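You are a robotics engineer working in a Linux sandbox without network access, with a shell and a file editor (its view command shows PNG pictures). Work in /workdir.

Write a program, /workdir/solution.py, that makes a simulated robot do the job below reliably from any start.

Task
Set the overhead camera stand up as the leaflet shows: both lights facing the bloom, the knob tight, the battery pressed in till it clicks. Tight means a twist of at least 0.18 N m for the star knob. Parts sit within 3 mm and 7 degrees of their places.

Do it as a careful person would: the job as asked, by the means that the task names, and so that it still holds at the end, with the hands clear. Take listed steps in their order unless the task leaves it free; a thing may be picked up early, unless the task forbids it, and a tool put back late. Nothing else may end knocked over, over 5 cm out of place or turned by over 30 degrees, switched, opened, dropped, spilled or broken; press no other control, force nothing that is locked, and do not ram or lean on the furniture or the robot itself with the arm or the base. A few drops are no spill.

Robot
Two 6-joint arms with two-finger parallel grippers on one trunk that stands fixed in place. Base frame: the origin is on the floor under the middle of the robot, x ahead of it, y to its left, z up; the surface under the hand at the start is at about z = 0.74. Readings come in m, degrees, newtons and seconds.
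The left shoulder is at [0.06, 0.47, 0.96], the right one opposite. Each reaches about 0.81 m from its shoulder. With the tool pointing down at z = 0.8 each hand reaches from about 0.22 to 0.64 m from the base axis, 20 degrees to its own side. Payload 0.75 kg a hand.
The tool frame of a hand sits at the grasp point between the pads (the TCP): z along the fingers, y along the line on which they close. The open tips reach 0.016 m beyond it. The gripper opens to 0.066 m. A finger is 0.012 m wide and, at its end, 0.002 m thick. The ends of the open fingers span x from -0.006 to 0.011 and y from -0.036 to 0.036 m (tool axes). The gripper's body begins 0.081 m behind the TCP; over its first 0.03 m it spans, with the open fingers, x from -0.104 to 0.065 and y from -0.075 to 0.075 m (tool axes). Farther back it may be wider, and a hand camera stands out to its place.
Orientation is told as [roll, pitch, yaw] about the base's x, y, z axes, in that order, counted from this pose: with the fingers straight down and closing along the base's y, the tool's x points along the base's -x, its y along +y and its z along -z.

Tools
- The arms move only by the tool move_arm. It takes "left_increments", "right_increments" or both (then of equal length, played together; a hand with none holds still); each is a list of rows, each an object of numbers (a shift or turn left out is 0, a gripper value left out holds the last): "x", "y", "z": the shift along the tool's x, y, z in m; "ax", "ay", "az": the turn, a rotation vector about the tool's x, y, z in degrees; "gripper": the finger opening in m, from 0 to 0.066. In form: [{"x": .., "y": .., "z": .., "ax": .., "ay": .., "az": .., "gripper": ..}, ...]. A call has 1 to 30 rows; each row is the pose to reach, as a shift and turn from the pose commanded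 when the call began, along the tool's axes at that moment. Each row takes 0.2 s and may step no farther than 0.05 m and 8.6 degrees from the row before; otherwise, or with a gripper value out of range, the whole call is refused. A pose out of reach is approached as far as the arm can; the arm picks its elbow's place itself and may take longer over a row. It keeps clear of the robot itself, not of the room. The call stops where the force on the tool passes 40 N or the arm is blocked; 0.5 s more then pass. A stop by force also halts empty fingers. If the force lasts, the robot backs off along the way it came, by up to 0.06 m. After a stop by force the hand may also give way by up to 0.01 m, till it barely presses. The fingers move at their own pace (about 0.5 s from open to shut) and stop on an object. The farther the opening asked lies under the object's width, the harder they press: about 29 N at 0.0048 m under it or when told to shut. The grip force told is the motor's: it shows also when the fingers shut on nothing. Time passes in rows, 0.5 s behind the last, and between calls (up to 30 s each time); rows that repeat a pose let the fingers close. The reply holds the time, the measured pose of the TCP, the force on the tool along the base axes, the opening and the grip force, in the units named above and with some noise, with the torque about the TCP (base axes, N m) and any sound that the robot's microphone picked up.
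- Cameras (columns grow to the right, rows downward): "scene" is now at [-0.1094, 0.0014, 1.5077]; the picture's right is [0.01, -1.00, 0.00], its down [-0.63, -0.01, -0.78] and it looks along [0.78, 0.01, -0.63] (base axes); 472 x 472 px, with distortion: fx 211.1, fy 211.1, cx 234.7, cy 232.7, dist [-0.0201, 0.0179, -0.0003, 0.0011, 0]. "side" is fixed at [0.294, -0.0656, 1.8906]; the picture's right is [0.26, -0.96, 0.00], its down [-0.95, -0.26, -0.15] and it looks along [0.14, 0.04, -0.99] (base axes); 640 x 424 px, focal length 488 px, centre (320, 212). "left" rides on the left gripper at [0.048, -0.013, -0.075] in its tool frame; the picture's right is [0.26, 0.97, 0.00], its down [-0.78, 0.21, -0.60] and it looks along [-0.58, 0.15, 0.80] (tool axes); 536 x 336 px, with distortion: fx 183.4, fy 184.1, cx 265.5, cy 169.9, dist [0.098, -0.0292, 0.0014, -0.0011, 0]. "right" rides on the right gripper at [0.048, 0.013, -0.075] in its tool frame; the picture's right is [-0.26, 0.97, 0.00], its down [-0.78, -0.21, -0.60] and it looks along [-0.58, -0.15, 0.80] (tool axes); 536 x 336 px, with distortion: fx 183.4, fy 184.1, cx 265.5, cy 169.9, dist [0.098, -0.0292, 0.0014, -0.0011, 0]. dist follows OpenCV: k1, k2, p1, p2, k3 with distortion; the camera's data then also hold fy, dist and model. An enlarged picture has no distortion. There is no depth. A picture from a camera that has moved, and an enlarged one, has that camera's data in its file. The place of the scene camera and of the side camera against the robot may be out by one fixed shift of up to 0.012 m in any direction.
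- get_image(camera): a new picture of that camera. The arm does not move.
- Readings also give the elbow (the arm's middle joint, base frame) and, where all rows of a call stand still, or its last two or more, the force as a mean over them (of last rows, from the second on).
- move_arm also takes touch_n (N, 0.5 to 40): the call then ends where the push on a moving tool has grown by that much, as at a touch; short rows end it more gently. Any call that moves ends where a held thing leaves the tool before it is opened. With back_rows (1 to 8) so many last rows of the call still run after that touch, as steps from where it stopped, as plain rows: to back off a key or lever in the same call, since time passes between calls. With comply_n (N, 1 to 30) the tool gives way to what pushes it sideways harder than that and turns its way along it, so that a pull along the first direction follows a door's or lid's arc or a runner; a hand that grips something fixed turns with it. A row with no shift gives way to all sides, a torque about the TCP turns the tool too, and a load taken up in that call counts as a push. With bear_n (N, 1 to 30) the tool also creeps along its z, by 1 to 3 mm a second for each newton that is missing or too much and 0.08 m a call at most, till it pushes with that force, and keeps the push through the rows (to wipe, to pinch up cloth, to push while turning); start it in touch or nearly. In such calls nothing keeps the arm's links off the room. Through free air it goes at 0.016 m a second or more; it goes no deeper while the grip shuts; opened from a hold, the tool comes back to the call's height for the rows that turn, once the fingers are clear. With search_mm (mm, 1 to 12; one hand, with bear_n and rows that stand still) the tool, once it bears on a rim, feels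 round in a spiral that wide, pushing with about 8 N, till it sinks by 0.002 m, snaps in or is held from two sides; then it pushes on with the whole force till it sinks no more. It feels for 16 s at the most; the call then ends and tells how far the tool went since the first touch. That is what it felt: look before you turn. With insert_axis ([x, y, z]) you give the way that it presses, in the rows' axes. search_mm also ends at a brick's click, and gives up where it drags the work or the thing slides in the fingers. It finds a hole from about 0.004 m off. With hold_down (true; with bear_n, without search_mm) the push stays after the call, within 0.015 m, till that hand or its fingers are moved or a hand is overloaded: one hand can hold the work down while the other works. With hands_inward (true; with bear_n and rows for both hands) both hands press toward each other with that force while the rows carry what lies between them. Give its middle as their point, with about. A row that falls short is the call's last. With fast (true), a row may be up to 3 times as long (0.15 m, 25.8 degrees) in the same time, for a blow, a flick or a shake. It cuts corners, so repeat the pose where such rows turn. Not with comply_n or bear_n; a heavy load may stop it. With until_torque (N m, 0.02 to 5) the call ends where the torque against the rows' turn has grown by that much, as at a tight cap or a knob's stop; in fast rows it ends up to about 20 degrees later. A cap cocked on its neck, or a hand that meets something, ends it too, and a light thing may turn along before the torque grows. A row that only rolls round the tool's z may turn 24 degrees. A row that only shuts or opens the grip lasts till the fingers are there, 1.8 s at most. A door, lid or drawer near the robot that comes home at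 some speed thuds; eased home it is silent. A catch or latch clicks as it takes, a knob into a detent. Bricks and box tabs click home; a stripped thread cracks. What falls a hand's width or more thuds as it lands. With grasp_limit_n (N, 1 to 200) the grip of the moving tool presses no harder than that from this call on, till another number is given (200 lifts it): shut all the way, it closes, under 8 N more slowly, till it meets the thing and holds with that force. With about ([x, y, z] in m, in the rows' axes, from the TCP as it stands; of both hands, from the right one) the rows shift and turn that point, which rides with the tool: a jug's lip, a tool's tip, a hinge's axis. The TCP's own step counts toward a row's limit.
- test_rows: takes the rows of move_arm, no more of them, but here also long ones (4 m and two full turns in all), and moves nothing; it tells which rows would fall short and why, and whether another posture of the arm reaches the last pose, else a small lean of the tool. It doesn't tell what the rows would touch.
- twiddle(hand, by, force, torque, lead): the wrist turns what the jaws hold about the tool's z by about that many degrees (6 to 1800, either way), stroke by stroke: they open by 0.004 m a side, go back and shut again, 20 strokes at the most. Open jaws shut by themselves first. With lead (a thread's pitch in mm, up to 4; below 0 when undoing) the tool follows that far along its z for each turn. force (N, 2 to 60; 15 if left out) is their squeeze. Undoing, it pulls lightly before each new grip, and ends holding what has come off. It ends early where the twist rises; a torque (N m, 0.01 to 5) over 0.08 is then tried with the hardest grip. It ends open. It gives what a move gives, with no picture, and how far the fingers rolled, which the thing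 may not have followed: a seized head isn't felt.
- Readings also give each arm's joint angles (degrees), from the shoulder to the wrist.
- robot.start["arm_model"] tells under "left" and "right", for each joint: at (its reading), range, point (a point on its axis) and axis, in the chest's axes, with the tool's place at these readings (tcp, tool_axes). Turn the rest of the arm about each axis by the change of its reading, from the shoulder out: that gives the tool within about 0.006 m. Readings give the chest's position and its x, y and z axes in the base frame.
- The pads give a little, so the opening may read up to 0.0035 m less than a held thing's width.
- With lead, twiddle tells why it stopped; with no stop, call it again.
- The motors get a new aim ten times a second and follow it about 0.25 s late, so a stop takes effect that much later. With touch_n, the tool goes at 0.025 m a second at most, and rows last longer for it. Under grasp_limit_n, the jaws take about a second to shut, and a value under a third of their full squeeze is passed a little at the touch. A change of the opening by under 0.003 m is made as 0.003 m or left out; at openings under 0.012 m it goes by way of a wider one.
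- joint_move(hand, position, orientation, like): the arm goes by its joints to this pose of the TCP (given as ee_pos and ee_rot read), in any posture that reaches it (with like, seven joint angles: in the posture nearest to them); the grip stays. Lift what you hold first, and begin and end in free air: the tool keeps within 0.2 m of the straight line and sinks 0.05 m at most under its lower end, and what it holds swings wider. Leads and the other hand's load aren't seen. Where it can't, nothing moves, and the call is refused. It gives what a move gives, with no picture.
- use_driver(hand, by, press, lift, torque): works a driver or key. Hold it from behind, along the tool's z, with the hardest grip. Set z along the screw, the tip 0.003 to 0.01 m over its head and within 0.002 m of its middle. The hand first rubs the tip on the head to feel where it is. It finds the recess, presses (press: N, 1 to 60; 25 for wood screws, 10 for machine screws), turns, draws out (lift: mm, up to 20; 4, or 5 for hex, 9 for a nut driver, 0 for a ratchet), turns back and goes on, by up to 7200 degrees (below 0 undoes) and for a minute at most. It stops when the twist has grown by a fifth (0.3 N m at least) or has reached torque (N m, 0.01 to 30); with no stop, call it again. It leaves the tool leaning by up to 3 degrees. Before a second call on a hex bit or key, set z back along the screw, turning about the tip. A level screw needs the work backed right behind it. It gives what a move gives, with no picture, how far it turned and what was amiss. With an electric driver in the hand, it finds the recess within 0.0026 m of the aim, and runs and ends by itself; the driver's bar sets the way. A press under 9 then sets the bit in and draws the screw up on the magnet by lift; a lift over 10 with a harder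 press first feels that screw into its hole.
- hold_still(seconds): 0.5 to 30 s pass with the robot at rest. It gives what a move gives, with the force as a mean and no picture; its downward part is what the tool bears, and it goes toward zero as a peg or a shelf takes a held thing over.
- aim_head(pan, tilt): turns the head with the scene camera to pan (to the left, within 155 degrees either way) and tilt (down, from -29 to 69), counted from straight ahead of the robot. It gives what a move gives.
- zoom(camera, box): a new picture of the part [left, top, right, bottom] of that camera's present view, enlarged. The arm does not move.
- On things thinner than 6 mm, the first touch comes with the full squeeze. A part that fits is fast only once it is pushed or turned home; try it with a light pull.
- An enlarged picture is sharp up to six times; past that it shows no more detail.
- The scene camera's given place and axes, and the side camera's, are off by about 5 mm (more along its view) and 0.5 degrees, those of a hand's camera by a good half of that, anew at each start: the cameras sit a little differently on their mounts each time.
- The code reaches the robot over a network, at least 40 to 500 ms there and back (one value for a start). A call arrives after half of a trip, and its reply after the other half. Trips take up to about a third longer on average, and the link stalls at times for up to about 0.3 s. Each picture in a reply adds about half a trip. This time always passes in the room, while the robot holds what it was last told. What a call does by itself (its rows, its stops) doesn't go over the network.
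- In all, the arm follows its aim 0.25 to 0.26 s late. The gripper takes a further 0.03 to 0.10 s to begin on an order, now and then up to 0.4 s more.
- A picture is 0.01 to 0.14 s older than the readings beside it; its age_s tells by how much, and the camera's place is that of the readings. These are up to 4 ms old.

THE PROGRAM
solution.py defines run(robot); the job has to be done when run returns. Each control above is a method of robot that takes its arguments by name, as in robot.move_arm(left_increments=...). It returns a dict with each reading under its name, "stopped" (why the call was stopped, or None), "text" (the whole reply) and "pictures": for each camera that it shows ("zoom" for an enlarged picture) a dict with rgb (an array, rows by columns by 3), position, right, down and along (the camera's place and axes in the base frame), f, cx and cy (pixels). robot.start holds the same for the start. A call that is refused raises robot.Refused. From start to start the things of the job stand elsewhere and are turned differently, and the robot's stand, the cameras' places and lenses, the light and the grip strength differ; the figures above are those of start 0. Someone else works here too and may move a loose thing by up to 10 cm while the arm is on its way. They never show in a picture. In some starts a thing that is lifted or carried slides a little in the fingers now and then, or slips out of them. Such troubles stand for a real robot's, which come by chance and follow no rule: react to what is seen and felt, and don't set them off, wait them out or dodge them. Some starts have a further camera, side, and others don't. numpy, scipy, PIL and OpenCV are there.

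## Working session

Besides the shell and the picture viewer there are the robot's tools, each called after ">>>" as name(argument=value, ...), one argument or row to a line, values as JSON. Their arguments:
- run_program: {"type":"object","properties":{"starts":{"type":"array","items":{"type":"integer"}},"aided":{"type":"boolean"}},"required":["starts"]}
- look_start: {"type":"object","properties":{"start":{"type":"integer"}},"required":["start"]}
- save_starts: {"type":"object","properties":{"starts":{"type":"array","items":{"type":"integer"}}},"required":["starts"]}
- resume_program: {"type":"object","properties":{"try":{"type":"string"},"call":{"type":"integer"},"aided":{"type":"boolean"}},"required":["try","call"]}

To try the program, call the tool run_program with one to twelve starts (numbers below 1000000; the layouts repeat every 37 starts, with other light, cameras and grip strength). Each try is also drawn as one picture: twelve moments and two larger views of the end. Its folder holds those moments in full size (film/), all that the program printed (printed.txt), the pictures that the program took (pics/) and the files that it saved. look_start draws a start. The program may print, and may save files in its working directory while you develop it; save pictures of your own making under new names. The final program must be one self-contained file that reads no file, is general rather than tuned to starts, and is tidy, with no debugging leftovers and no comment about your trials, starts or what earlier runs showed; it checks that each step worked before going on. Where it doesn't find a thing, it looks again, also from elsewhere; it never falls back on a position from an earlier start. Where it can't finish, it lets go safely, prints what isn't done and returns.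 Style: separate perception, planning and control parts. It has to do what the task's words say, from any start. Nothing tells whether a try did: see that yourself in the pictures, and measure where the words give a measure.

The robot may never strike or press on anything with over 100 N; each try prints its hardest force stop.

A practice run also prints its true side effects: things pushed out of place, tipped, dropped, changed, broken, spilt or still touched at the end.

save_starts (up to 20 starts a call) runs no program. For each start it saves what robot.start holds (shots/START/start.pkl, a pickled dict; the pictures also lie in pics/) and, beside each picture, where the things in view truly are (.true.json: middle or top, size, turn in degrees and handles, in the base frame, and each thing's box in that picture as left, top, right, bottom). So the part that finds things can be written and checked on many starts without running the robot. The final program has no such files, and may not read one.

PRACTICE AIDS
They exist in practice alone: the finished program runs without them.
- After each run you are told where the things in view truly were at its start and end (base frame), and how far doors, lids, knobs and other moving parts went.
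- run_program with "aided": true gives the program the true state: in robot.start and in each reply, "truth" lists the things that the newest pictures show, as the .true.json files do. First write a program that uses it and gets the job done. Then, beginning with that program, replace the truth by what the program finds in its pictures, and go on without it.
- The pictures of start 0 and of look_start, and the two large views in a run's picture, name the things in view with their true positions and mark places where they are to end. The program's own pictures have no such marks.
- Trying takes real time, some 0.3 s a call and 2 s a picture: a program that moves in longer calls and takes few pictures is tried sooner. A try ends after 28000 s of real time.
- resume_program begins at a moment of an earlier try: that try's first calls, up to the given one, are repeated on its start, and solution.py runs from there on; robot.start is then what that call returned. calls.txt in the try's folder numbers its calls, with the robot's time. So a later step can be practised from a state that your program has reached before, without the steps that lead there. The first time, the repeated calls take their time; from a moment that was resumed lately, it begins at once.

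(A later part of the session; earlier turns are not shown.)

```bash
cd /workdir && ls && wc -l src/*.py && cat dev/whole.py && cat dev/build.sh && cat dev/sum.sh
```

```text
dev
pics
runs
shots
solution.py
src
start0
tab.py
   137 src/a_geometry.py
   237 src/b_shapes.py
   275 src/c_kit.py
   262 src/d_vision.py
   375 src/e_search.py
   197 src/f_arm_model.py
   379 src/g_planning.py
   186 src/h_control.py
   141 src/i_eyes.py
   309 src/j_skills.py
   191 src/k_job.py
  2689 total
import sys; sys.path.insert(0,'/workdir/dev')
import trial
from trial import *
RESUME=None
def run(robot):
    robot=Rec(robot)
    try: go(robot)
    except Exception: L('** Error',traceback.format_exc(limit=-4))
def go(robot):
    if RESUME:
        w=restore(robot,RESUME); trial.Worker=lambda r:w; j=Job(robot); j.calibrated=True
        if any(s.part for s in w.bench.steps): j.get_ready=lambda:None
    else: j=Job(robot)
    Job.PATIENCE=4
    hook(Job,'get_ready',None,lambda r,c,s:dump(s.worker,'base'))
    hook(Job,'do',None,lambda r,c,s,step:dump(s.worker,f's{s.bench.steps.index(step)}'))
    L('** left:',[s.name for s in j.run()])
#!/bin/bash
cd /workdir; cat src/[a-z]_*.py > solution.py; python3 -c "import solution" && wc -l solution.py
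#!/bin/bash
# sum.sh run : one line per start with the call at which each step was saved, then the setbacks
for d in /workdir/runs/$(printf %03d $1)_start*; do
echo "${d##*_}: $(grep '== saved' $d/log.txt | awk '{printf "%s@%s ",$5,$1}') $(tail -1 $d/log.txt | awk '{print $1,$2}')"
grep -A${2:-0} '\*\*\|  !\|Error\|REFUSED' $d/log.txt | grep -v 'torque grew\|^--' | sed -E 's/^ *([0-9]+) +[0-9]+s +/   \1 /' | cut -c1-150
done
```

```bash
cd /workdir && cat src/k_job.py
```

```text
# ======================================================================================================================
# The job
# ======================================================================================================================

class Job:
    """Works through the leaflet. Whenever something goes wrong, it takes stock and tries again."""

    PATIENCE = 8

    def __init__(self, robot):
        self.worker = Worker(robot)
        self.arms, self.bench, self.room, self.eyes = self.worker.arms, self.worker.bench, self.worker.room, self.worker.eyes
        self.calibrated = False
        self.failed_grips = {part: [] for part in self.bench.parts}

    def run(self):
        """Does as much as can be done, clears the hands, and gives the steps that are left."""
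        if self.persist(self.get_ready) and self.assemble() and self.persist(self.review):
            self.assemble()
        self.persist(self.finish)
        return [step for step in self.bench.steps if not step.done]

    def assemble(self):
        return all(step.done or self.persist(self.do, step) for step in self.bench.steps)

    def persist(self, task, *arguments):
        for attempt in range(self.PATIENCE):
            try:
                if attempt:
                    self.take_stock()
                task(*arguments)
                return True
            except Setback as setback:
                print(f'Setback: {setback}.')
        return False

    def finish(self):
        self.empty_hands()
        self.worker.park()

    # ---- knowing where things are

    def survey(self):
        """Finds the slabs and all loose parts with the head's camera, the arms being out of the way."""
        self.worker.park()
        for pan in (0, 20, -20):
            self.eyes.aim_head(pan)
            view = self.eyes.overview()
            if find_slabs(view, self.bench):
                find_table(view, self.bench)
                find_parts(view, self.bench, [part for part in self.bench.parts if not part.parent])
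                return
        raise Setback('the base or a board does not show')

    def empty_hands(self):
        for arm in self.arms.values():
            if arm.load and arm.gap < 3 * MM:
                arm.load.pose = None
                arm.carry(None)
            if not arm.load:
                self.worker.withdraw(arm)
        for arm in self.arms.values():
            if arm.load:
                find_slabs(self.eyes.overview(), self.bench)
                self.set_aside(arm.load)

    def take_stock(self):
        self.empty_hands()
        self.survey()

    def get_ready(self):
        if not self.calibrated:
            self.survey()
            self.calibrated = self.worker.calibrate()
            if not self.calibrated:
                raise Setback('the cameras disagree')
            self.survey()
        self.position_base(0.8)

    def position_base(self, slack):
        """Slides the base to where the arms can work on it, taking loose parts out of its way first."""
        base = self.bench['base']
        for attempt in range(12):
            if awkwardness(base.pose[None], self.room)[0] < slack:
                return
            movable = [part for part in self.bench.loose() if self.bench.ground(part.middle, -0.02) < TABLE + BOARD_HEIGHT / 1.5]
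            fixed = self.bench.things([base, *self.bench.riders(base), *movable])
            path = plan_slide(self.room, fixed, slack + 0.3 * attempt)
            if len(path) == 1:
                return
            swept = apply_all(path, base.shape.cloud[::4]).reshape(-1, 3)
            for part in movable:
                if plate_distance(path, footprints([part])).min() < 0.015:
                    self.set_aside(part, swept)
            self.worker.drag_base(*plan_drag(self.room, path, fixed + movable))
            self.survey()

    def review(self):
        """Looks the finished stand over. A part that has left its place is to be fitted again, if it can be taken off."""
        self.worker.park()
        for step in self.bench.steps:
            if not self.worker.seated(step, self.eyes.joint_views(step, step.part, ['scene'], span=0.15)) and not self.worker.inspect(step):
                step.done = False

    # ---- moving parts about

    def blockers(self, part, goal, keep_off):
        """The loose parts that have to go before a part can be moved, and the first carry if there are none."""
        blockers = self.bench.burdens(part)
        for height in (0, part.kind.entry + LIFT) if goal is not None else ():
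            blockers += self.bench.neighbours(part, moved(goal, height * EZ), 10 * MM)
        if blockers:
            return blockers, None
        move = Transfer(self.room, part, goal, keep_off, shun=self.failed_grips[part]).plan()
        if move:
            return [], move
        move = Transfer(self.room, part, goal, keep_off, ignore=self.bench.loose()).plan()
        if not move:
            return [], None
        hands = [(hand_with(opening), backed(pose @ move.grip.tool, distance)) for distance in (0, 0.02, APPROACH)
                 for pose, opening in ((move.start, move.opening), (move.end, move.end_opening))]
        return [other for other in self.bench.loose([part]) if clearance(hands, [(other.shape, other.pose)]) < 3 * MM], None

    def take(self, part, goal, keep_off, waiting):
        """Picks a part up, after setting aside what is in its way."""
        for _ in range(4):
            self.worker.examine(part)
            blockers, move = self.blockers(part, goal, keep_off)
            if move:
                try:
                    return self.worker.pick(part, move)
                except Setback:
                    self.failed_grips[part].append((move.arm.hand, move.start @ move.grip.tool))
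                    raise
            blockers = [other for other in blockers if other not in waiting]
            if not blockers:
                break
            berth = apply(part.pose, part.shape.middle + directions(200) * (part.shape.radius + 0.03))
            self.set_aside(blockers[0], np.vstack([keep_off, berth]), (*waiting, part))
        raise Setback(f'there is no way to grip the {part.name}')

    def carry(self, part, goal=None, keep_off=NOWHERE, waiting=()):
        """Picks a part up and gives the carry that is to follow."""
        if all(arm.load is not part for arm in self.arms.values()):
            self.take(part, goal, keep_off, waiting)
        move = Transfer(self.room, part, goal, keep_off).plan() or Transfer(self.room, part).plan()
        if move is None:
            raise Setback(f'there is no room to put the {part.name} down')
        return move

    def set_aside(self, part, keep_off=NOWHERE, waiting=()):
        self.worker.put_down(self.carry(part, None, keep_off, waiting))

    # ---- the leaflet's steps

    def choose(self, step):
        """The part to use for a step."""
        spare = [part for part in self.bench.parts if part.name == step.name and not part.parent]
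        if all(part.pose is None for part in spare):
            self.worker.hunt(spare[0])
        return max((part for part in spare if part.pose is not None), key=lambda part: part.pose[2, 2])

    def do(self, step):
        if step.part and not self.worker.inspect(step):
            if self.bench.riders(step.part):
                raise Setback(f'the {step.name} is not in its place')
            step.assign(None)
        if not step.part:
            self.position_base(12)
            part = self.choose(step)
            for _ in range(5):
                move = self.carry(part, step.target)
                if move.last and part.kind.same(move.end, step.target, 1 * MM, 1 * DEG):
                    break
                self.worker.put_down(move)
            else:
                raise Setback(f'the {part.name} cannot be turned the right way')
            self.worker.fit(step, move)
        if step.kind.screwed:
            self.worker.screw(step)
            boom = next(other for other in self.bench.steps if other.name == 'boom')
            self.bench.shift(boom.part, boom.target)
            step.part.pose = step.target
        step.done = True


def run(robot):
    left = Job(robot).run()
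    print('Not done: ' + ', '.join(step.name for step in left) + '.' if left else 'The stand is set up.')
```

>>> run_program(
  starts=[1,2,5,22],
  aided=true,
)

```text
start 1: the program ran to its end; ended at 1373 s after 793 calls; force stops 0; side effects: none; picture: runs/029_start1/film.png
truly, at the start (base frame, m): camera stand base middle [0.565, 0.109, 0.762], turned -138.0 degrees; turntable plinth middle [0.401, 0.351, 0.768], turned -84.0 degrees; sample bloom middle [0.392, 0.436, 0.769], turned -84.0 degrees; mini panel light middle [0.372, -0.155, 0.755], turned -176.0 degrees; mini panel light middle [0.499, -0.403, 0.748], turned 50.0 degrees; square column middle [0.576, 0.404, 0.845], turned -84.0 degrees; boom arm middle [0.436, 0.584, 0.768], turned 159.0 degrees; counterweight middle [0.535, 0.339, 0.768], turned -89.0 degrees; cube camera middle [0.481, -0.146, 0.767], turned -85.0 degrees; microphone middle [0.393, -0.386, 0.75], turned -74.0 degrees; star knob middle [0.499, 0.403, 0.771], turned -121.0 degrees; camera battery middle [0.355, -0.421, 0.747], turned 7.0 degrees; stand parts board middle [0.493, 0.436, 0.764], turned -84.0 degrees; camera gear board middle [0.549, -0.197, 0.753], turned -86.0 degrees
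truly, at the end (base frame, m): camera stand base middle [0.399, 0.003, 0.762], turned -7.0 degrees; turntable plinth middle [0.394, -0.037, 0.76], turned 171.0 degrees; sample bloom middle [0.586, 0.15, 0.756], turned -131.0 degrees; mini panel light middle [0.545, -0.476, 0.748], turned -180.0 degrees; mini panel light middle [0.499, -0.403, 0.748], turned 50.0 degrees; square column middle [0.576, 0.404, 0.845], turned -85.0 degrees; boom arm middle [0.436, 0.585, 0.768], turned 159.0 degrees; counterweight middle [0.534, 0.339, 0.768], turned -89.0 degrees; cube camera middle [0.487, -0.168, 0.767], turned -86.0 degrees; microphone middle [0.393, -0.386, 0.75], turned -74.0 degrees; star knob middle [0.499, 0.403, 0.771], turned -122.0 degrees; camera battery middle [0.355, -0.421, 0.747], turned 7.0 degrees

start 2: the program ran to its end; ended at 1754 s after 1004 calls; force stops 0; side effects: none; picture: runs/029_start2/film.png
truly, at the start (base frame, m): camera stand base middle [0.484, 0.099, 0.762], turned 172.0 degrees; turntable plinth middle [0.303, 0.358, 0.768], turned -89.0 degrees; sample bloom middle [0.302, 0.443, 0.769], turned -89.0 degrees; mini panel light middle [0.368, -0.44, 0.748], turned -42.0 degrees; mini panel light middle [0.475, -0.31, 0.791], turned -90.0 degrees; square column middle [0.482, 0.395, 0.845], turned -89.0 degrees; boom arm middle [0.398, 0.514, 0.772], turned -89.0 degrees; counterweight middle [0.37, 0.324, 0.768], turned -166.0 degrees; cube camera middle [0.34, -0.195, 0.767], turned -90.0 degrees; microphone middle [0.409, -0.419, 0.751], turned 33.0 degrees; star knob middle [0.466, 0.334, 0.771], turned 149.0 degrees; camera battery middle [0.298, -0.169, 0.765], turned -109.0 degrees; camera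 gear board middle [0.405, -0.25, 0.753], turned -90.0 degrees; stand parts board middle [0.402, 0.434, 0.764], turned -89.0 degrees
truly, at the end (base frame, m): camera stand base middle [0.36, 0.035, 0.762], turned -22.0 degrees; turntable plinth middle [0.345, -0.001, 0.76], turned -41.0 degrees; sample bloom middle [0.345, -0.001, 0.781], turned -62.0 degrees; mini panel light middle [0.256, 0.034, 0.799], turned -22.0 degrees; mini panel light middle [0.433, -0.037, 0.799], turned 158.0 degrees; square column middle [0.384, 0.094, 0.837], turned 68.0 degrees; boom arm middle [0.372, 0.068, 0.914], turned -22.0 degrees; counterweight middle [0.404, 0.145, 0.923], turned -139.0 degrees; cube camera middle [0.342, -0.004, 0.919], turned -22.0 degrees; microphone middle [0.363, 0.045, 0.93], turned 40.0 degrees; star knob middle [0.383, 0.093, 0.926], turned -136.0 degrees; camera battery middle [0.342, -0.005, 0.942], turned 157.0 degrees; stand parts board middle [0.402, 0.434, 0.764], turned -89.0 degrees

start 5: the program ran to its end; ended at 2631 s after 1390 calls; force stops 0; side effects: none; picture: runs/029_start5/film.png
truly, at the start (base frame, m): camera stand base middle [0.444, -0.032, 0.762], turned -22.0 degrees; turntable plinth middle [0.355, 0.215, 0.768], turned -90.0 degrees; sample bloom middle [0.355, 0.3, 0.769], turned -90.0 degrees; mini panel light middle [0.377, -0.466, 0.748], turned 20.0 degrees; mini panel light middle [0.429, -0.553, 0.748], turned 40.0 degrees; square column middle [0.535, 0.25, 0.845], turned -90.0 degrees; boom arm middle [0.452, 0.37, 0.772], turned -90.0 degrees; counterweight middle [0.422, 0.27, 0.768], turned 141.0 degrees; cube camera middle [0.505, -0.482, 0.763], turned -81.0 degrees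; microphone middle [0.562, -0.486, 0.75], turned 122.0 degrees; star knob middle [0.413, 0.439, 0.753], turned -9.0 degrees; camera battery middle [0.326, -0.337, 0.765], turned 158.0 degrees; camera gear board middle [0.425, -0.314, 0.753], turned -94.0 degrees; stand parts board middle [0.455, 0.29, 0.764], turned -90.0 degrees
truly, at the end (base frame, m): camera stand base middle [0.382, -0.007, 0.762], turned -23.0 degrees; turntable plinth middle [0.367, -0.044, 0.76], turned -63.0 degrees; sample bloom middle [0.367, -0.044, 0.781], turned -77.0 degrees; mini panel light middle [0.279, -0.007, 0.799], turned -23.0 degrees; mini panel light middle [0.454, -0.081, 0.799], turned 157.0 degrees; square column middle [0.407, 0.051, 0.837], turned -113.0 degrees; boom arm middle [0.396, 0.025, 0.914], turned -24.0 degrees; counterweight middle [0.429, 0.102, 0.923], turned 77.0 degrees; cube camera middle [0.366, -0.046, 0.919], turned -23.0 degrees; microphone middle [0.386, 0.002, 0.93], turned 63.0 degrees; star knob middle [0.407, 0.05, 0.926], turned 106.0 degrees; camera battery middle [0.365, -0.046, 0.942], turned 156.0 degrees

start 22: the program ran to its end; ended at 2193 s after 1291 calls; force stops 0; side effects: none; picture: runs/029_start22/film.png
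truly, at the start (base frame, m): camera stand base middle [0.505, -0.02, 0.762], turned 3.0 degrees; turntable plinth middle [0.349, 0.22, 0.768], turned -96.0 degrees; sample bloom middle [0.358, 0.304, 0.769], turned -96.0 degrees; mini panel light middle [0.525, -0.29, 0.791], turned -90.0 degrees; mini panel light middle [0.523, -0.493, 0.748], turned -156.0 degrees; square column middle [0.532, 0.234, 0.845], turned -96.0 degrees; boom arm middle [0.439, 0.404, 0.772], turned 60.0 degrees; counterweight middle [0.599, 0.169, 0.759], turned -48.0 degrees; cube camera middle [0.424, -0.514, 0.763], turned -100.0 degrees; microphone middle [0.336, -0.49, 0.75], turned -102.0 degrees; star knob middle [0.418, 0.299, 0.771], turned 101.0 degrees; camera battery middle [0.279, -0.295, 0.747], turned 19.0 degrees; camera gear board middle [0.455, -0.35, 0.753], turned -90.0 degrees; stand parts board middle [0.457, 0.283, 0.764], turned -96.0 degrees
truly, at the end (base frame, m): camera stand base middle [0.386, -0.005, 0.762], turned -18.0 degrees; turntable plinth middle [0.373, -0.042, 0.76], turned -177.0 degrees; sample bloom middle [0.373, -0.042, 0.781], turned -35.0 degrees; mini panel light middle [0.463, -0.073, 0.799], turned 162.0 degrees; mini panel light middle [0.283, -0.013, 0.799], turned -19.0 degrees; square column middle [0.406, 0.057, 0.837], turned -108.0 degrees; boom arm middle [0.397, 0.031, 0.914], turned -19.0 degrees; counterweight middle [0.423, 0.111, 0.922], turned -159.0 degrees; cube camera middle [0.372, -0.043, 0.921], turned -19.0 degrees; microphone middle [0.336, -0.49, 0.75], turned -102.0 degrees; star knob middle [0.406, 0.057, 0.925], turned -143.0 degrees; camera battery middle [0.279, -0.295, 0.747], turned 19.0 degrees
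```

```bash
cd /workdir && cat src/j_skills.py src/i_eyes.py
```

```text
# ======================================================================================================================
# Control: the things a pair of hands can do
# ======================================================================================================================

class Worker:
    """Looks, picks, puts down, fits, screws, presses and slides. A skill that goes wrong raises a Setback."""

    def __init__(self, robot):
        self.arms = {hand: Arm(robot, hand) for hand in HANDS}
        self.bench = Bench()
        self.room = Room(self.bench, self.arms)
        self.eyes = Eyes(robot, self.arms, self.bench)

    # ---- getting about and looking

    def go(self, arm, goal):
        """Takes an arm to joint angles, or its tool to a pose, by a free route."""
        q = goal if goal.ndim == 1 else arm.chain.solve(goal, 5 * DEG)
        if q is None:
            raise Setback(f'the {arm.hand} hand cannot reach its goal')
        route, partner = self.room.route(arm, q), self.partner(arm)
        if route is None and not partner.load and (retreat := self.room.route(partner, partner.rest)) is not None:
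            partner.glide(retreat)
            route = self.room.route(arm, q)
        if route is None:
            raise Setback(f'the {arm.hand} arm finds no free way')
        arm.glide(route, 0.7 if arm.load else 1)

    def peer(self, arm, *arguments, **options):
        """Takes a hand to a lookout, and says whether there was one."""
        route = self.room.lookout(arm, *arguments, **options)
        if route is not None:
            arm.glide(route)
        return route is not None

    def park(self, *arms):
        for arm in arms or sorted(self.arms.values(), key=lambda arm: -arm.pose[2, 3]):
            if np.abs(arm.q - arm.rest).max() > 8 * DEG:
                self.go(arm, arm.rest)
            if not arm.load and arm.opening < OPEN:
                arm.grip(OPEN)

    def withdraw(self, arm):
        """Draws an empty hand straight back if it is close to anything."""
        if clearance(arm.bodies(), self.room.obstacles(arm)) < 0.02 and arm.chain.solve(backed(arm.pose, 0.04), 8 * DEG) is not None:
            if 3 * MM < arm.gap > arm.opening + 1 * MM:
                arm.grip(arm.gap + 10 * MM)
            arm.straight(backed(arm.pose, 0.04), pace=6 * MM)

    def partner(self, arm):
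        return self.arms[other_hand(arm.hand)]

    def nearest_arm(self, point):
        return min(self.arms.values(), key=lambda arm: norm(point - arm.chain.shoulder))

    def calibrate(self):
        """Looks at the slabs from many sides, to learn where the hands and the cameras truly are; says if that worked."""
        calibration = Calibration({hand: arm.chain for hand, arm in self.arms.items()}, self.bench)
        for slab in self.bench.slabs.values():
            self.eyes.sight_slab(calibration, 'scene', slab)
        for arm in self.arms.values():
            board = min((self.bench[name] for name in BOARDS), key=lambda slab: norm(slab.middle - arm.chain.shoulder))
            visited = [arm.q]

            def taste(angles, sights):
                novelty = np.min([norm((angles - q) * (1, 1, 1, 1, 1.5, 0.6), axis=1) for q in visited], axis=0)
                return 6 * ramp(sights[:, 2], 0.72, 0.4) - 1.5 * np.minimum(novelty, 1.6) + 0.6 * norm((angles - arm.q) * TRAVEL, axis=1)

            for i, slab in enumerate([self.bench['base']] * 3 + [board] * 6 + [self.bench['base']] * 4):
                if self.peer(arm, slab.middle[None], 0.26 if i < 4 else 0.22, taste, but=[slab]):
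                    visited.append(arm.q)
                    self.eyes.sight_slab(calibration, arm.hand, slab)
            self.park(arm)
        return all(calibration.agreeing(hand) >= 8 for hand in HANDS)

    def sides(self, part, count, steepness):
        """Takes the nearer hand round a part, and at each stop gives the camera to use."""
        arm, sights = self.nearest_arm(part.middle), []
        self.park(self.partner(arm))

        def taste(angles, ways):
            alike = np.max([ways @ sight for sight in sights] or [0 * ways[:, 0]], axis=0)
            return 3 * np.abs(ways[:, 2] - steepness) + 4 * ramp(alike, 0.55, 1) + 1.5 * norm((angles - arm.q) * TRAVEL, axis=1)

        for _ in range(count):
            arm.opening = OPEN
            close = self.peer(arm, apply(part.pose, part.shape.skin[::40]), 0.09 + 0.7 * part.shape.radius, taste, but=[part])
            if close:
                sights.append(unit(arm.chain.camera(arm.q)[:3, 3] - part.middle))
            yield arm.hand if close else 'scene'

    def examine(self, part):
        """Looks at a part and at the loose parts next to it from three sides, to find just how they lie."""
        near = [other for other in self.bench.neighbours(part, part.pose, Shape.NEAR) if not other.examined]
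        views = {thing: [] for thing in [*near, part]}
        for camera in self.sides(part, 3, 0.75):
            for thing, seen in views.items():
                seen.append(self.eyes.look(camera, thing.middle, 2 * thing.shape.radius + 0.05, 0.4))
        for thing, seen in views.items():
            fit, merit = find_part(seen, thing, self.bench, thing.middle)
            if merit > 0.3 and norm(apply(fit.pose, thing.shape.middle) - thing.middle) < 0.035:
                thing.pose, thing.examined = fit.pose, True
            elif thing is part:
                part.mirages, part.pose = (*part.mirages, part.middle), None
                raise Setback(f'the {part.name} is not where it was')

    def hunt(self, part):
        """Searches the table for a part with the hands' cameras, patch by patch."""
        for y, x in itertools.product((0, -0.25, -0.5, 0.25, 0.5), (0.36, 0.6)):
            point = np.array([x, y, TABLE])
            arm = self.nearest_arm(point)
            self.park(self.partner(arm))
            if self.peer(arm, point[None], 0.2, lambda angles, ways: -4 * ways[:, 2] + norm((angles - arm.q) * TRAVEL, axis=1)):
                fit, merit = find_part([self.eyes.look(arm.hand, point, 0.32)], part, self.bench, point, 0.22)
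                if merit > 0.3:
                    part.pose = fit.pose
                    return
        raise Setback(f'the {part.name} is nowhere to be seen')

    # ---- picking and putting down

    def take_hold(self, arm, thing, grip, opening):
        """Brings the open fingers round a thing, watching it on the way, and shuts them."""
        self.park(self.partner(arm))
        arm.opening = opening
        self.go(arm, backed(thing.pose @ grip.tool, APPROACH))
        for distance in (18 * MM, 0):
            if not self.eyes.watch(arm, thing):
                raise Setback(f'the {thing.name} is not where it was')
            arm.straight(backed(thing.pose @ grip.tool, distance), pace=8 * MM if distance else 4 * MM)
        arm.settle(thing.pose @ grip.tool, FINGERTIP, 1 * MM, 3)
        arm.grip(0, thing.kind.squeeze)
        if not 0.88 * grip.width - 2 * MM < arm.gap < grip.width + (6 if thing.shape.ragged else 2.5) * MM:
            self.let_go(arm, opening)
            raise Setback(f'the fingers did not close on the {thing.name} as they should')

    def let_go(self, arm, opening):
        arm.relax()
        arm.carry(None)
        arm.grip(opening)
        arm.straight(backed(arm.pose, APPROACH - 5 * MM), pace=6 * MM)

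    def pick(self, part, move):
        arm, part.pose = move.arm, move.start
        self.take_hold(arm, part, move.grip, move.opening)
        part.pose, part.examined, width = arm.pose @ inv(move.grip.tool), False, arm.gap
        arm.carry(part)
        arm.straight(moved(arm.pose, (part.kind.entry + LIFT) * EZ), pace=5 * MM)
        if arm.gap < width - 4 * MM or not self.eyes.measure_load(arm):
            raise Setback(f'the {part.name} did not come along')

    def put_down(self, move):
        arm, part = move.arm, move.arm.load
        self.go(arm, moved(move.end, LIFT * EZ) @ inv(arm.held))
        self.eyes.measure_load(arm)
        arm.straight(moved(move.end, 4 * MM * EZ) @ inv(arm.held), pace=5 * MM)
        arm.straight(moved(move.end, -1.5 * MM * EZ) @ inv(arm.held), pace=2 * MM, learn=False)
        self.let_go(arm, move.end_opening)
        part.pose = move.end

    # ---- fitting

    def post_observer(self, arm, step, tool, sights):
        """Brings the other hand's camera to where it sees the joint from a new side; gives the cameras to use."""
        observer, kind = self.partner(arm), step.kind
        mouth = step.mouth + 3 * MM * EZ
        angles = arm.chain.solve_all(np.array([tool, backed(tool, APPROACH), moved(tool, kind.entry * EZ)]), 8 * DEG)
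        keep_off = [body for q in angles if not np.isnan(q[0]) for body in arm.chain.bodies(q, OPEN)]
        if kind.screwed:
            keep_off += [(hand_with(OPEN), tool @ frame(rz(turn))) for turn in np.arange(12) * np.pi / 6]
        last, weight = (sights[-1], 3) if sights else (arm.chain.camera(arm.q)[:3, 3] - mouth, 1.2)

        def taste(angles, ways):
            alike = np.abs(unit(ways * (1, 1, 0)) @ unit(last * (1, 1, 0)))
            return 3 * np.abs(ways[:, 2] - 0.35) + weight * alike + 0.7 * norm((angles - observer.q) * TRAVEL, axis=1)

        points = mouth + np.array([EX, EY, -EX, -EY, EZ]) * 6 * MM
        if not self.peer(observer, points, 0.16 if kind.screwed else 0.12, taste, keep_off, [arm.load]):
            self.park(observer)
            return [arm.hand, 'scene']
        sights.append(observer.chain.camera(observer.q)[:3, 3] - mouth)
        return [arm.hand, observer.hand, 'scene']

    def fit(self, step, move):
        """Lines the held part up over its place by sight, eases it in, pushes it home, lets go and sees that it is there."""
        arm, part, kind, sights = move.arm, move.arm.load, step.kind, []

        def tool(height, aside=np.zeros(3)):
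            return moved(kind.like(step.target, move.end), height * step.target[:3, 2] + aside) @ inv(arm.held)

        def foot():
            return apply(arm.held, np.array(kind.foot))

        def look(cameras, span=0.1):
            return self.eyes.joint_views(step, part, cameras, arm.hand, span)

        def give_up(reason):
            arm.straight(moved(arm.pose, LIFT * EZ), learn=False)
            raise Setback(f'the {part.name} {reason}')

        def measure(views, first=False):
            if not self.eyes.measure_joint(step, part, views, first):
                give_up('or its place does not show')

        down = -step.target[:3, 2]
        self.go(arm, tool(kind.entry + LIFT))
        cameras = self.post_observer(arm, step, tool(0), sights)
        measure(look(cameras) + look(cameras[:-1], 0.24), first=True)
        for attempt in range(10):
            arm.straight(tool(kind.entry + 6 * MM), pace=5 * MM, learn=attempt == 0)
            views = look(cameras)
            if attempt % 3 == 2 or part.shape.ragged:
                cameras = self.post_observer(arm, step, tool(0), sights)
                views += look(cameras[1:])
            measure(views)
            aside = step.target[:3, :3] @ rz(2.4 * attempt)[:, 0] * 0.35 * MM * np.sqrt(max(attempt - 2, 0))
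            for _ in range(3):
                arm.straight(tool(kind.entry + 3.5 * MM, aside), pace=2 * MM, learn=False)
                arm.settle(tool(kind.entry + 3.5 * MM, aside), foot(), 0.5 * MM)
                arm.straight(tool(kind.entry - 3 * MM, aside), pace=1 * MM, learn=False)
                if norm(step.miss(moved(part.pose, -aside))[:2]) < 1.2 * MM or step.entered(part.pose):
                    break
            arm.push(tool(kind.entry - 4 * MM, aside), foot(), kind.push * down, stir=not part.shape.ragged)
            measure(look(cameras))
            if step.entered(part.pose):
                break
        else:
            give_up('does not go in')
        part.pose = moved(part.pose, -step.target[:3, :2] @ step.miss(part.pose)[:2])
        arm.carry(part)
        depth, clicks = 6 * MM * kind.screwed, arm.clicks
        arm.straight(tool(depth - 1 * MM), pace=2 * MM, learn=False)
        for force in np.arange(6, 28, 3) if kind.clicks else kind.push * np.array([0.6, 1.2]):
            if arm.clicks > clicks or not kind.clicks and step.miss(part.pose)[2] < depth + 0.5 * MM:
                break
            arm.push(tool(depth), foot(), force * down, stir=not kind.clicks or force > 16)
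        if kind.screwed:
            arm.relax()
            arm.roll(160 * DEG - arm.q[5], 15 * DEG, bear_n=5)
        step.assign(part)
        self.let_go(arm, move.end_opening)
        part.pose = kind.like(part.pose, step.target)
        if kind.clicks and arm.clicks > clicks:
            part.pose = step.target
        elif not self.seated(step, look(cameras)):
            raise Setback(f'the {part.name} is not in its place')

    def seated(self, step, views):
        return self.eyes.measure_joint(step, step.part, views) and step.seats(step.part.pose)

    def inspect(self, step):
        """Looks at a part on the stand from three sides, and says whether it is in its place."""
        views = [self.eyes.joint_views(step, step.part, [camera], span=0.13)[0] for camera in self.sides(step.part, 3, 0.45)]
        views[0].doubt = 0
        return self.seated(step, views)

    def screw(self, step):
        """Turns the knob down stroke by stroke, and then tightens it."""
        arm, knob, tip, opening = self.nearest_arm(step.part.middle), step.part, FINGERTIP * EZ, 0.046
        height = np.clip(step.miss(knob.pose)[2], 0, 7 * MM)

        def tool(above):
            """The tool on the knob's axis, rolled as it is now."""
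            axes = swing(arm.pose[:3, 2], -step.target[:3, 2]) @ arm.pose[:3, :3]
            return frame(axes, apply(step.target, (above + 15 * MM) * EZ) - axes @ tip)

        self.park(self.partner(arm))
        arm.opening = opening
        self.go(arm, tool(height + 0.03))
        arm.roll(-60 * DEG * int((arm.q[5] + 170 * DEG) / (60 * DEG)), 23 * DEG)
        for _ in range(14):
            arm.straight(tool(height), pace=3 * MM)
            arm.settle(tool(height), tip, 0.8 * MM, 3)
            arm.grip(0, 12)
            if arm.gap < 0.026:
                break
            stopped = arm.roll(min(300 * DEG, 150 * DEG - arm.q[5]), 15 * DEG, until_torque=0.12)
            if stopped and height < 2.5 * MM and self.tighten(arm):
                self.let_go(arm, opening)
                return
            height = max(height - 0.85 * MM, 0)
            arm.grip(opening)
            arm.roll(-60 * DEG * int((arm.q[5] + 170 * DEG) / (60 * DEG)), 23 * DEG)
        self.let_go(arm, opening)
        raise Setback('the knob does not get tight')

    @staticmethod
    def tighten(arm):
        arm.grip(0)
        for _ in range(14):
            arm.roll(1.5 * DEG, 0.6 * DEG)
            if abs(arm.torque @ arm.pose[:3, 2]) > 0.36:
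                return True
        return False

    # ---- sliding the base

    def drag_base(self, arm, grip, goal):
        """Drags the base by a socket, pulling that upward to take some weight off the table."""
        base = self.bench['base']
        self.take_hold(arm, base, grip, grip.width + 16 * MM)
        tools = drag_path(base.pose, goal, grip, 22)[0]
        arm.straight(moved(tools[1], 18 * MM * EZ), pace=3 * MM, learn=False)
        arm.trace(moved(tools[2:], 18 * MM * EZ), learn=False)
        arm.straight(goal @ grip.tool, pace=3 * MM, learn=False)
        self.bench.shift(base, goal)
        self.let_go(arm, grip.width + 22 * MM)


# ======================================================================================================================
# Perception: taking pictures, and keeping the bench up to date with them
# ======================================================================================================================

class Eyes:
    """The head's camera and the two on the hands."""

    ZOOM = 6

    def __init__(self, robot, arms, bench):
        self.robot, self.arms, self.bench = robot, arms, bench
        self.lenses = {hand: View.of(robot.start['pictures'][hand]) for hand in HANDS}
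        self.scene_error = np.zeros(6)

    def aim_head(self, pan=0):
        self.robot.aim_head(pan=pan, tilt=50)
        self.lenses['scene'] = View.of(self.robot.get_image(camera='scene')['pictures']['scene'])

    def _lens(self, camera):
        lens, arm = copy.copy(self.lenses[camera]), self.arms.get(camera)
        lens.pose = arm.chain.camera(arm.q) if arm else nudged(lens.pose, self.scene_error)
        return lens

    def _zoom(self, camera, centre, factor):
        half = self.lenses[camera].size / factor / 2
        centre = np.clip(centre, half, self.lenses[camera].size - half)
        view = View.of(self.robot.zoom(camera=camera, box=np.r_[centre - half, centre + half].tolist())['pictures']['zoom'])
        if camera in self.arms:
            self.arms[camera].locate(self.arms[camera].q, view.pose @ inv(self.arms[camera].chain.told_mount))
        view.pose = self._lens(camera).pose
        return self._with_arms(view, camera)

    def _with_arms(self, view, camera):
        bodies = []
        for hand, arm in self.arms.items():
            own = [(hand_with(arm.gap, fingers_only=True), arm.pose)]
            bodies += own if hand == camera else arm.chain.bodies(arm.q, arm.gap) + [arm.chain.upper_arm(arm.q)]
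        view.blockers = [(shape, inv(view.pose) @ pose) for shape, pose in bodies]
        return view

    def look(self, camera, point, span, doubt=1.0):
        """An enlarged view that shows about span metres around a point."""
        lens = self._lens(camera)
        factor = lens.size.min() * max(lens.local(point)[2], 0.02) ** 2 / norm(point - lens.eye) / lens.f / span
        view = self._zoom(camera, lens.project(point), np.clip(factor, 1.2, self.ZOOM))
        view.doubt = doubt
        return view

    def overview(self):
        """The whole table, put together from enlarged tiles."""
        lens = self._lens('scene')
        pixels = lens.project(np.array([[x, y, z] for x, z in ((0.18, TABLE), (0.78, TABLE), (0.66, 0.95)) for y in (-0.72, 0.66)]))
        tile = lens.size[0] / self.ZOOM
        spans = zip(np.maximum(pixels.min(0), 0) + tile / 2, np.minimum(pixels.max(0), lens.size) - tile / 2)
        centres = itertools.product(*(np.linspace(low, high, int((high - low) / (tile - 7)) + 2) for low, high in spans))
        return self._with_arms(mosaic([self._zoom('scene', np.array(centre), self.ZOOM) for centre in centres]), 'scene')

    def sight_slab(self, calibration, camera, slab):
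        """Measures a slab's pose as one camera sees it, for the calibration."""
        view = self.look(camera, slab.middle, 0.3 if camera in HANDS else 0.34, doubt=0)
        trials = [(trial, fit_edges([trial], [guess(slab, 15 * MM, 4 * DEG)], self.bench.bodies([slab]), widths)[0])
                  for trial in (view, caught(view, slab.shape, slab.pose)) for widths in ((7, 4, 2.5, 1.5), (3, 2, 1.5))]
        view, fit = max(trials, key=lambda trial: trial[1].support * trial[1].count)
        if fit.support > 0.5 and fit.count > 80:
            calibration.add(camera, self.arms[camera].q if camera in HANDS else self.lenses[camera].pose, slab.name, view, fit)
            self.scene_error = calibration.scene_error

    def refit(self, views, guesses, widths, focus=None):
        """Fits things, given with their guesses, to the views and notes their poses. If the first of them fits badly, it is
        sought nearby by its colours. Says whether they show."""
        (thing, first), *rest = guesses.items()
        covers, others = [(entry.shape, entry.pose) for _, entry in rest], self.bench.bodies(guesses)
        evidence = Evidence(views[:2], thing, thing.middle, self.bench, covers=covers)

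        def fitted(pose):
            fits = fit_edges(views, [replace(first, pose=pose), *(entry for _, entry in rest)], others, widths, focus)
            return evidence.merit(fits[0]), fits

        merit, fits = fitted(first.pose)
        if merit < 0.2 or fits[0].support < 0.6:
            poses = climb(lambda poses: (poses, evidence.scores(poses, 2)), np.tile(first.pose, (4, 1, 1)), thing.shape.middle,
                          (6 * MM,) * 3, (0.15,) * 3, 12, 16, 0.15)[0]
            better, other_fits = max(map(fitted, poses), key=lambda outcome: outcome[0])
            if better > merit + 0.15:
                merit, fits = better, other_fits
        if thing.shape.ragged:
            merit, fits = fitted(find_stalk(views, fits[0].pose, covers + others))
        if merit < 0.05 or min(fit.support for fit in fits) < 0.45:
            return False
        for thing, fit in reversed(list(zip(guesses, fits))):
            self.bench.shift(thing, fit.pose)
        for arm in self.arms.values():
            arm.carry(arm.load)
        return True

    def watch(self, arm, thing, shift=2 * MM, turn=2 * DEG):
        """Corrects a thing's pose by one hand's camera alone, and says whether it shows."""
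        view = self.look(arm.hand, thing.middle, 2 * thing.shape.radius + 0.03, doubt=0)
        return self.refit([view], {thing: guess(thing, shift, turn)}, (12, 6, 3, 1.5))

    def in_hand(self, arm, doubt=1.0):
        """A guess for the part in the fingers, which mostly slides along them and pivots between them."""
        return guess(arm.load, np.array([2, 0.5, 2]) * MM * doubt, np.array([1.5, 5, 1.5]) * DEG * doubt,
                     apply(arm.pose, FINGERTIP), arm.pose[:3, :3])

    def measure_load(self, arm):
        """Finds how the part sits in the fingers, and says whether it shows."""
        part = arm.load
        views = [self.look(camera, part.middle, 2 * part.shape.radius + 0.03, camera != arm.hand) for camera in (arm.hand, 'scene')]
        return self.refit(views, {part: self.in_hand(arm)}, (14, 7, 3, 1.5))

    def joint_views(self, step, part, cameras, own=None, span=0.1):
        """Views of where a part meets what it goes on. They are all brought into line with that of the own camera."""
        centre = (step.mouth + 2 * apply(part.pose, np.array(part.kind.foot)) + part.middle) / 4
        return [self.look(camera, centre, span, camera != own) for camera in cameras]

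    def follow_rocking(self, thing, views):
        """Finds from a thing on the column, or from the column itself, which way that leans in its socket."""
        base, column = self.bench['base'], self.bench['column']
        socket, axes = apply(base.pose, np.array([0, 65, 25]) * MM), base.pose[:3, :3]
        entry, fits = guess(thing, 0.6 * MM, 1.5 * DEG, socket), []
        for lean in np.array([0 * EX, EX, -EX, EY, -EY]) * 2 * DEG:
            start = frame(rot(axes @ lean), socket) @ moved(thing.pose, -socket)
            fits += fit_edges(views, [replace(entry, pose=start)], self.bench.bodies([thing]), (6, 3, 1.5))
            if fits[0].support > 0.88:
                break
        best = max(fits, key=lambda fit: fit.support - 0.03 * (fit is not fits[0]))
        self.bench.shift(column, best.pose @ inv(thing.pose) @ column.pose)

    def measure_joint(self, step, part, views, first=False):
        """Finds how a part, held or let go, stands to what it goes on; says whether both show."""
        parent, column = step.parent, self.bench['column']
        if parent in [column, *self.bench.riders(column)]:
            self.follow_rocking(parent, views)
        holder = next((arm for arm in self.arms.values() if arm.load is part), None)
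        tilt = 0.25 if parent.name == 'base' else 1.5
        guesses = {part: self.in_hand(holder, 1 if first else 0.6) if holder else guess(part, 3 * MM, 3 * DEG),
                   parent: guess(parent, (2 if first else 0.8) * MM, np.array([tilt, tilt, 1.5]) * DEG * (1 if first else 0.4), step.mouth)}
        return self.refit(views, guesses, (10, 5, 2.5, 1.5), step.mouth)
```

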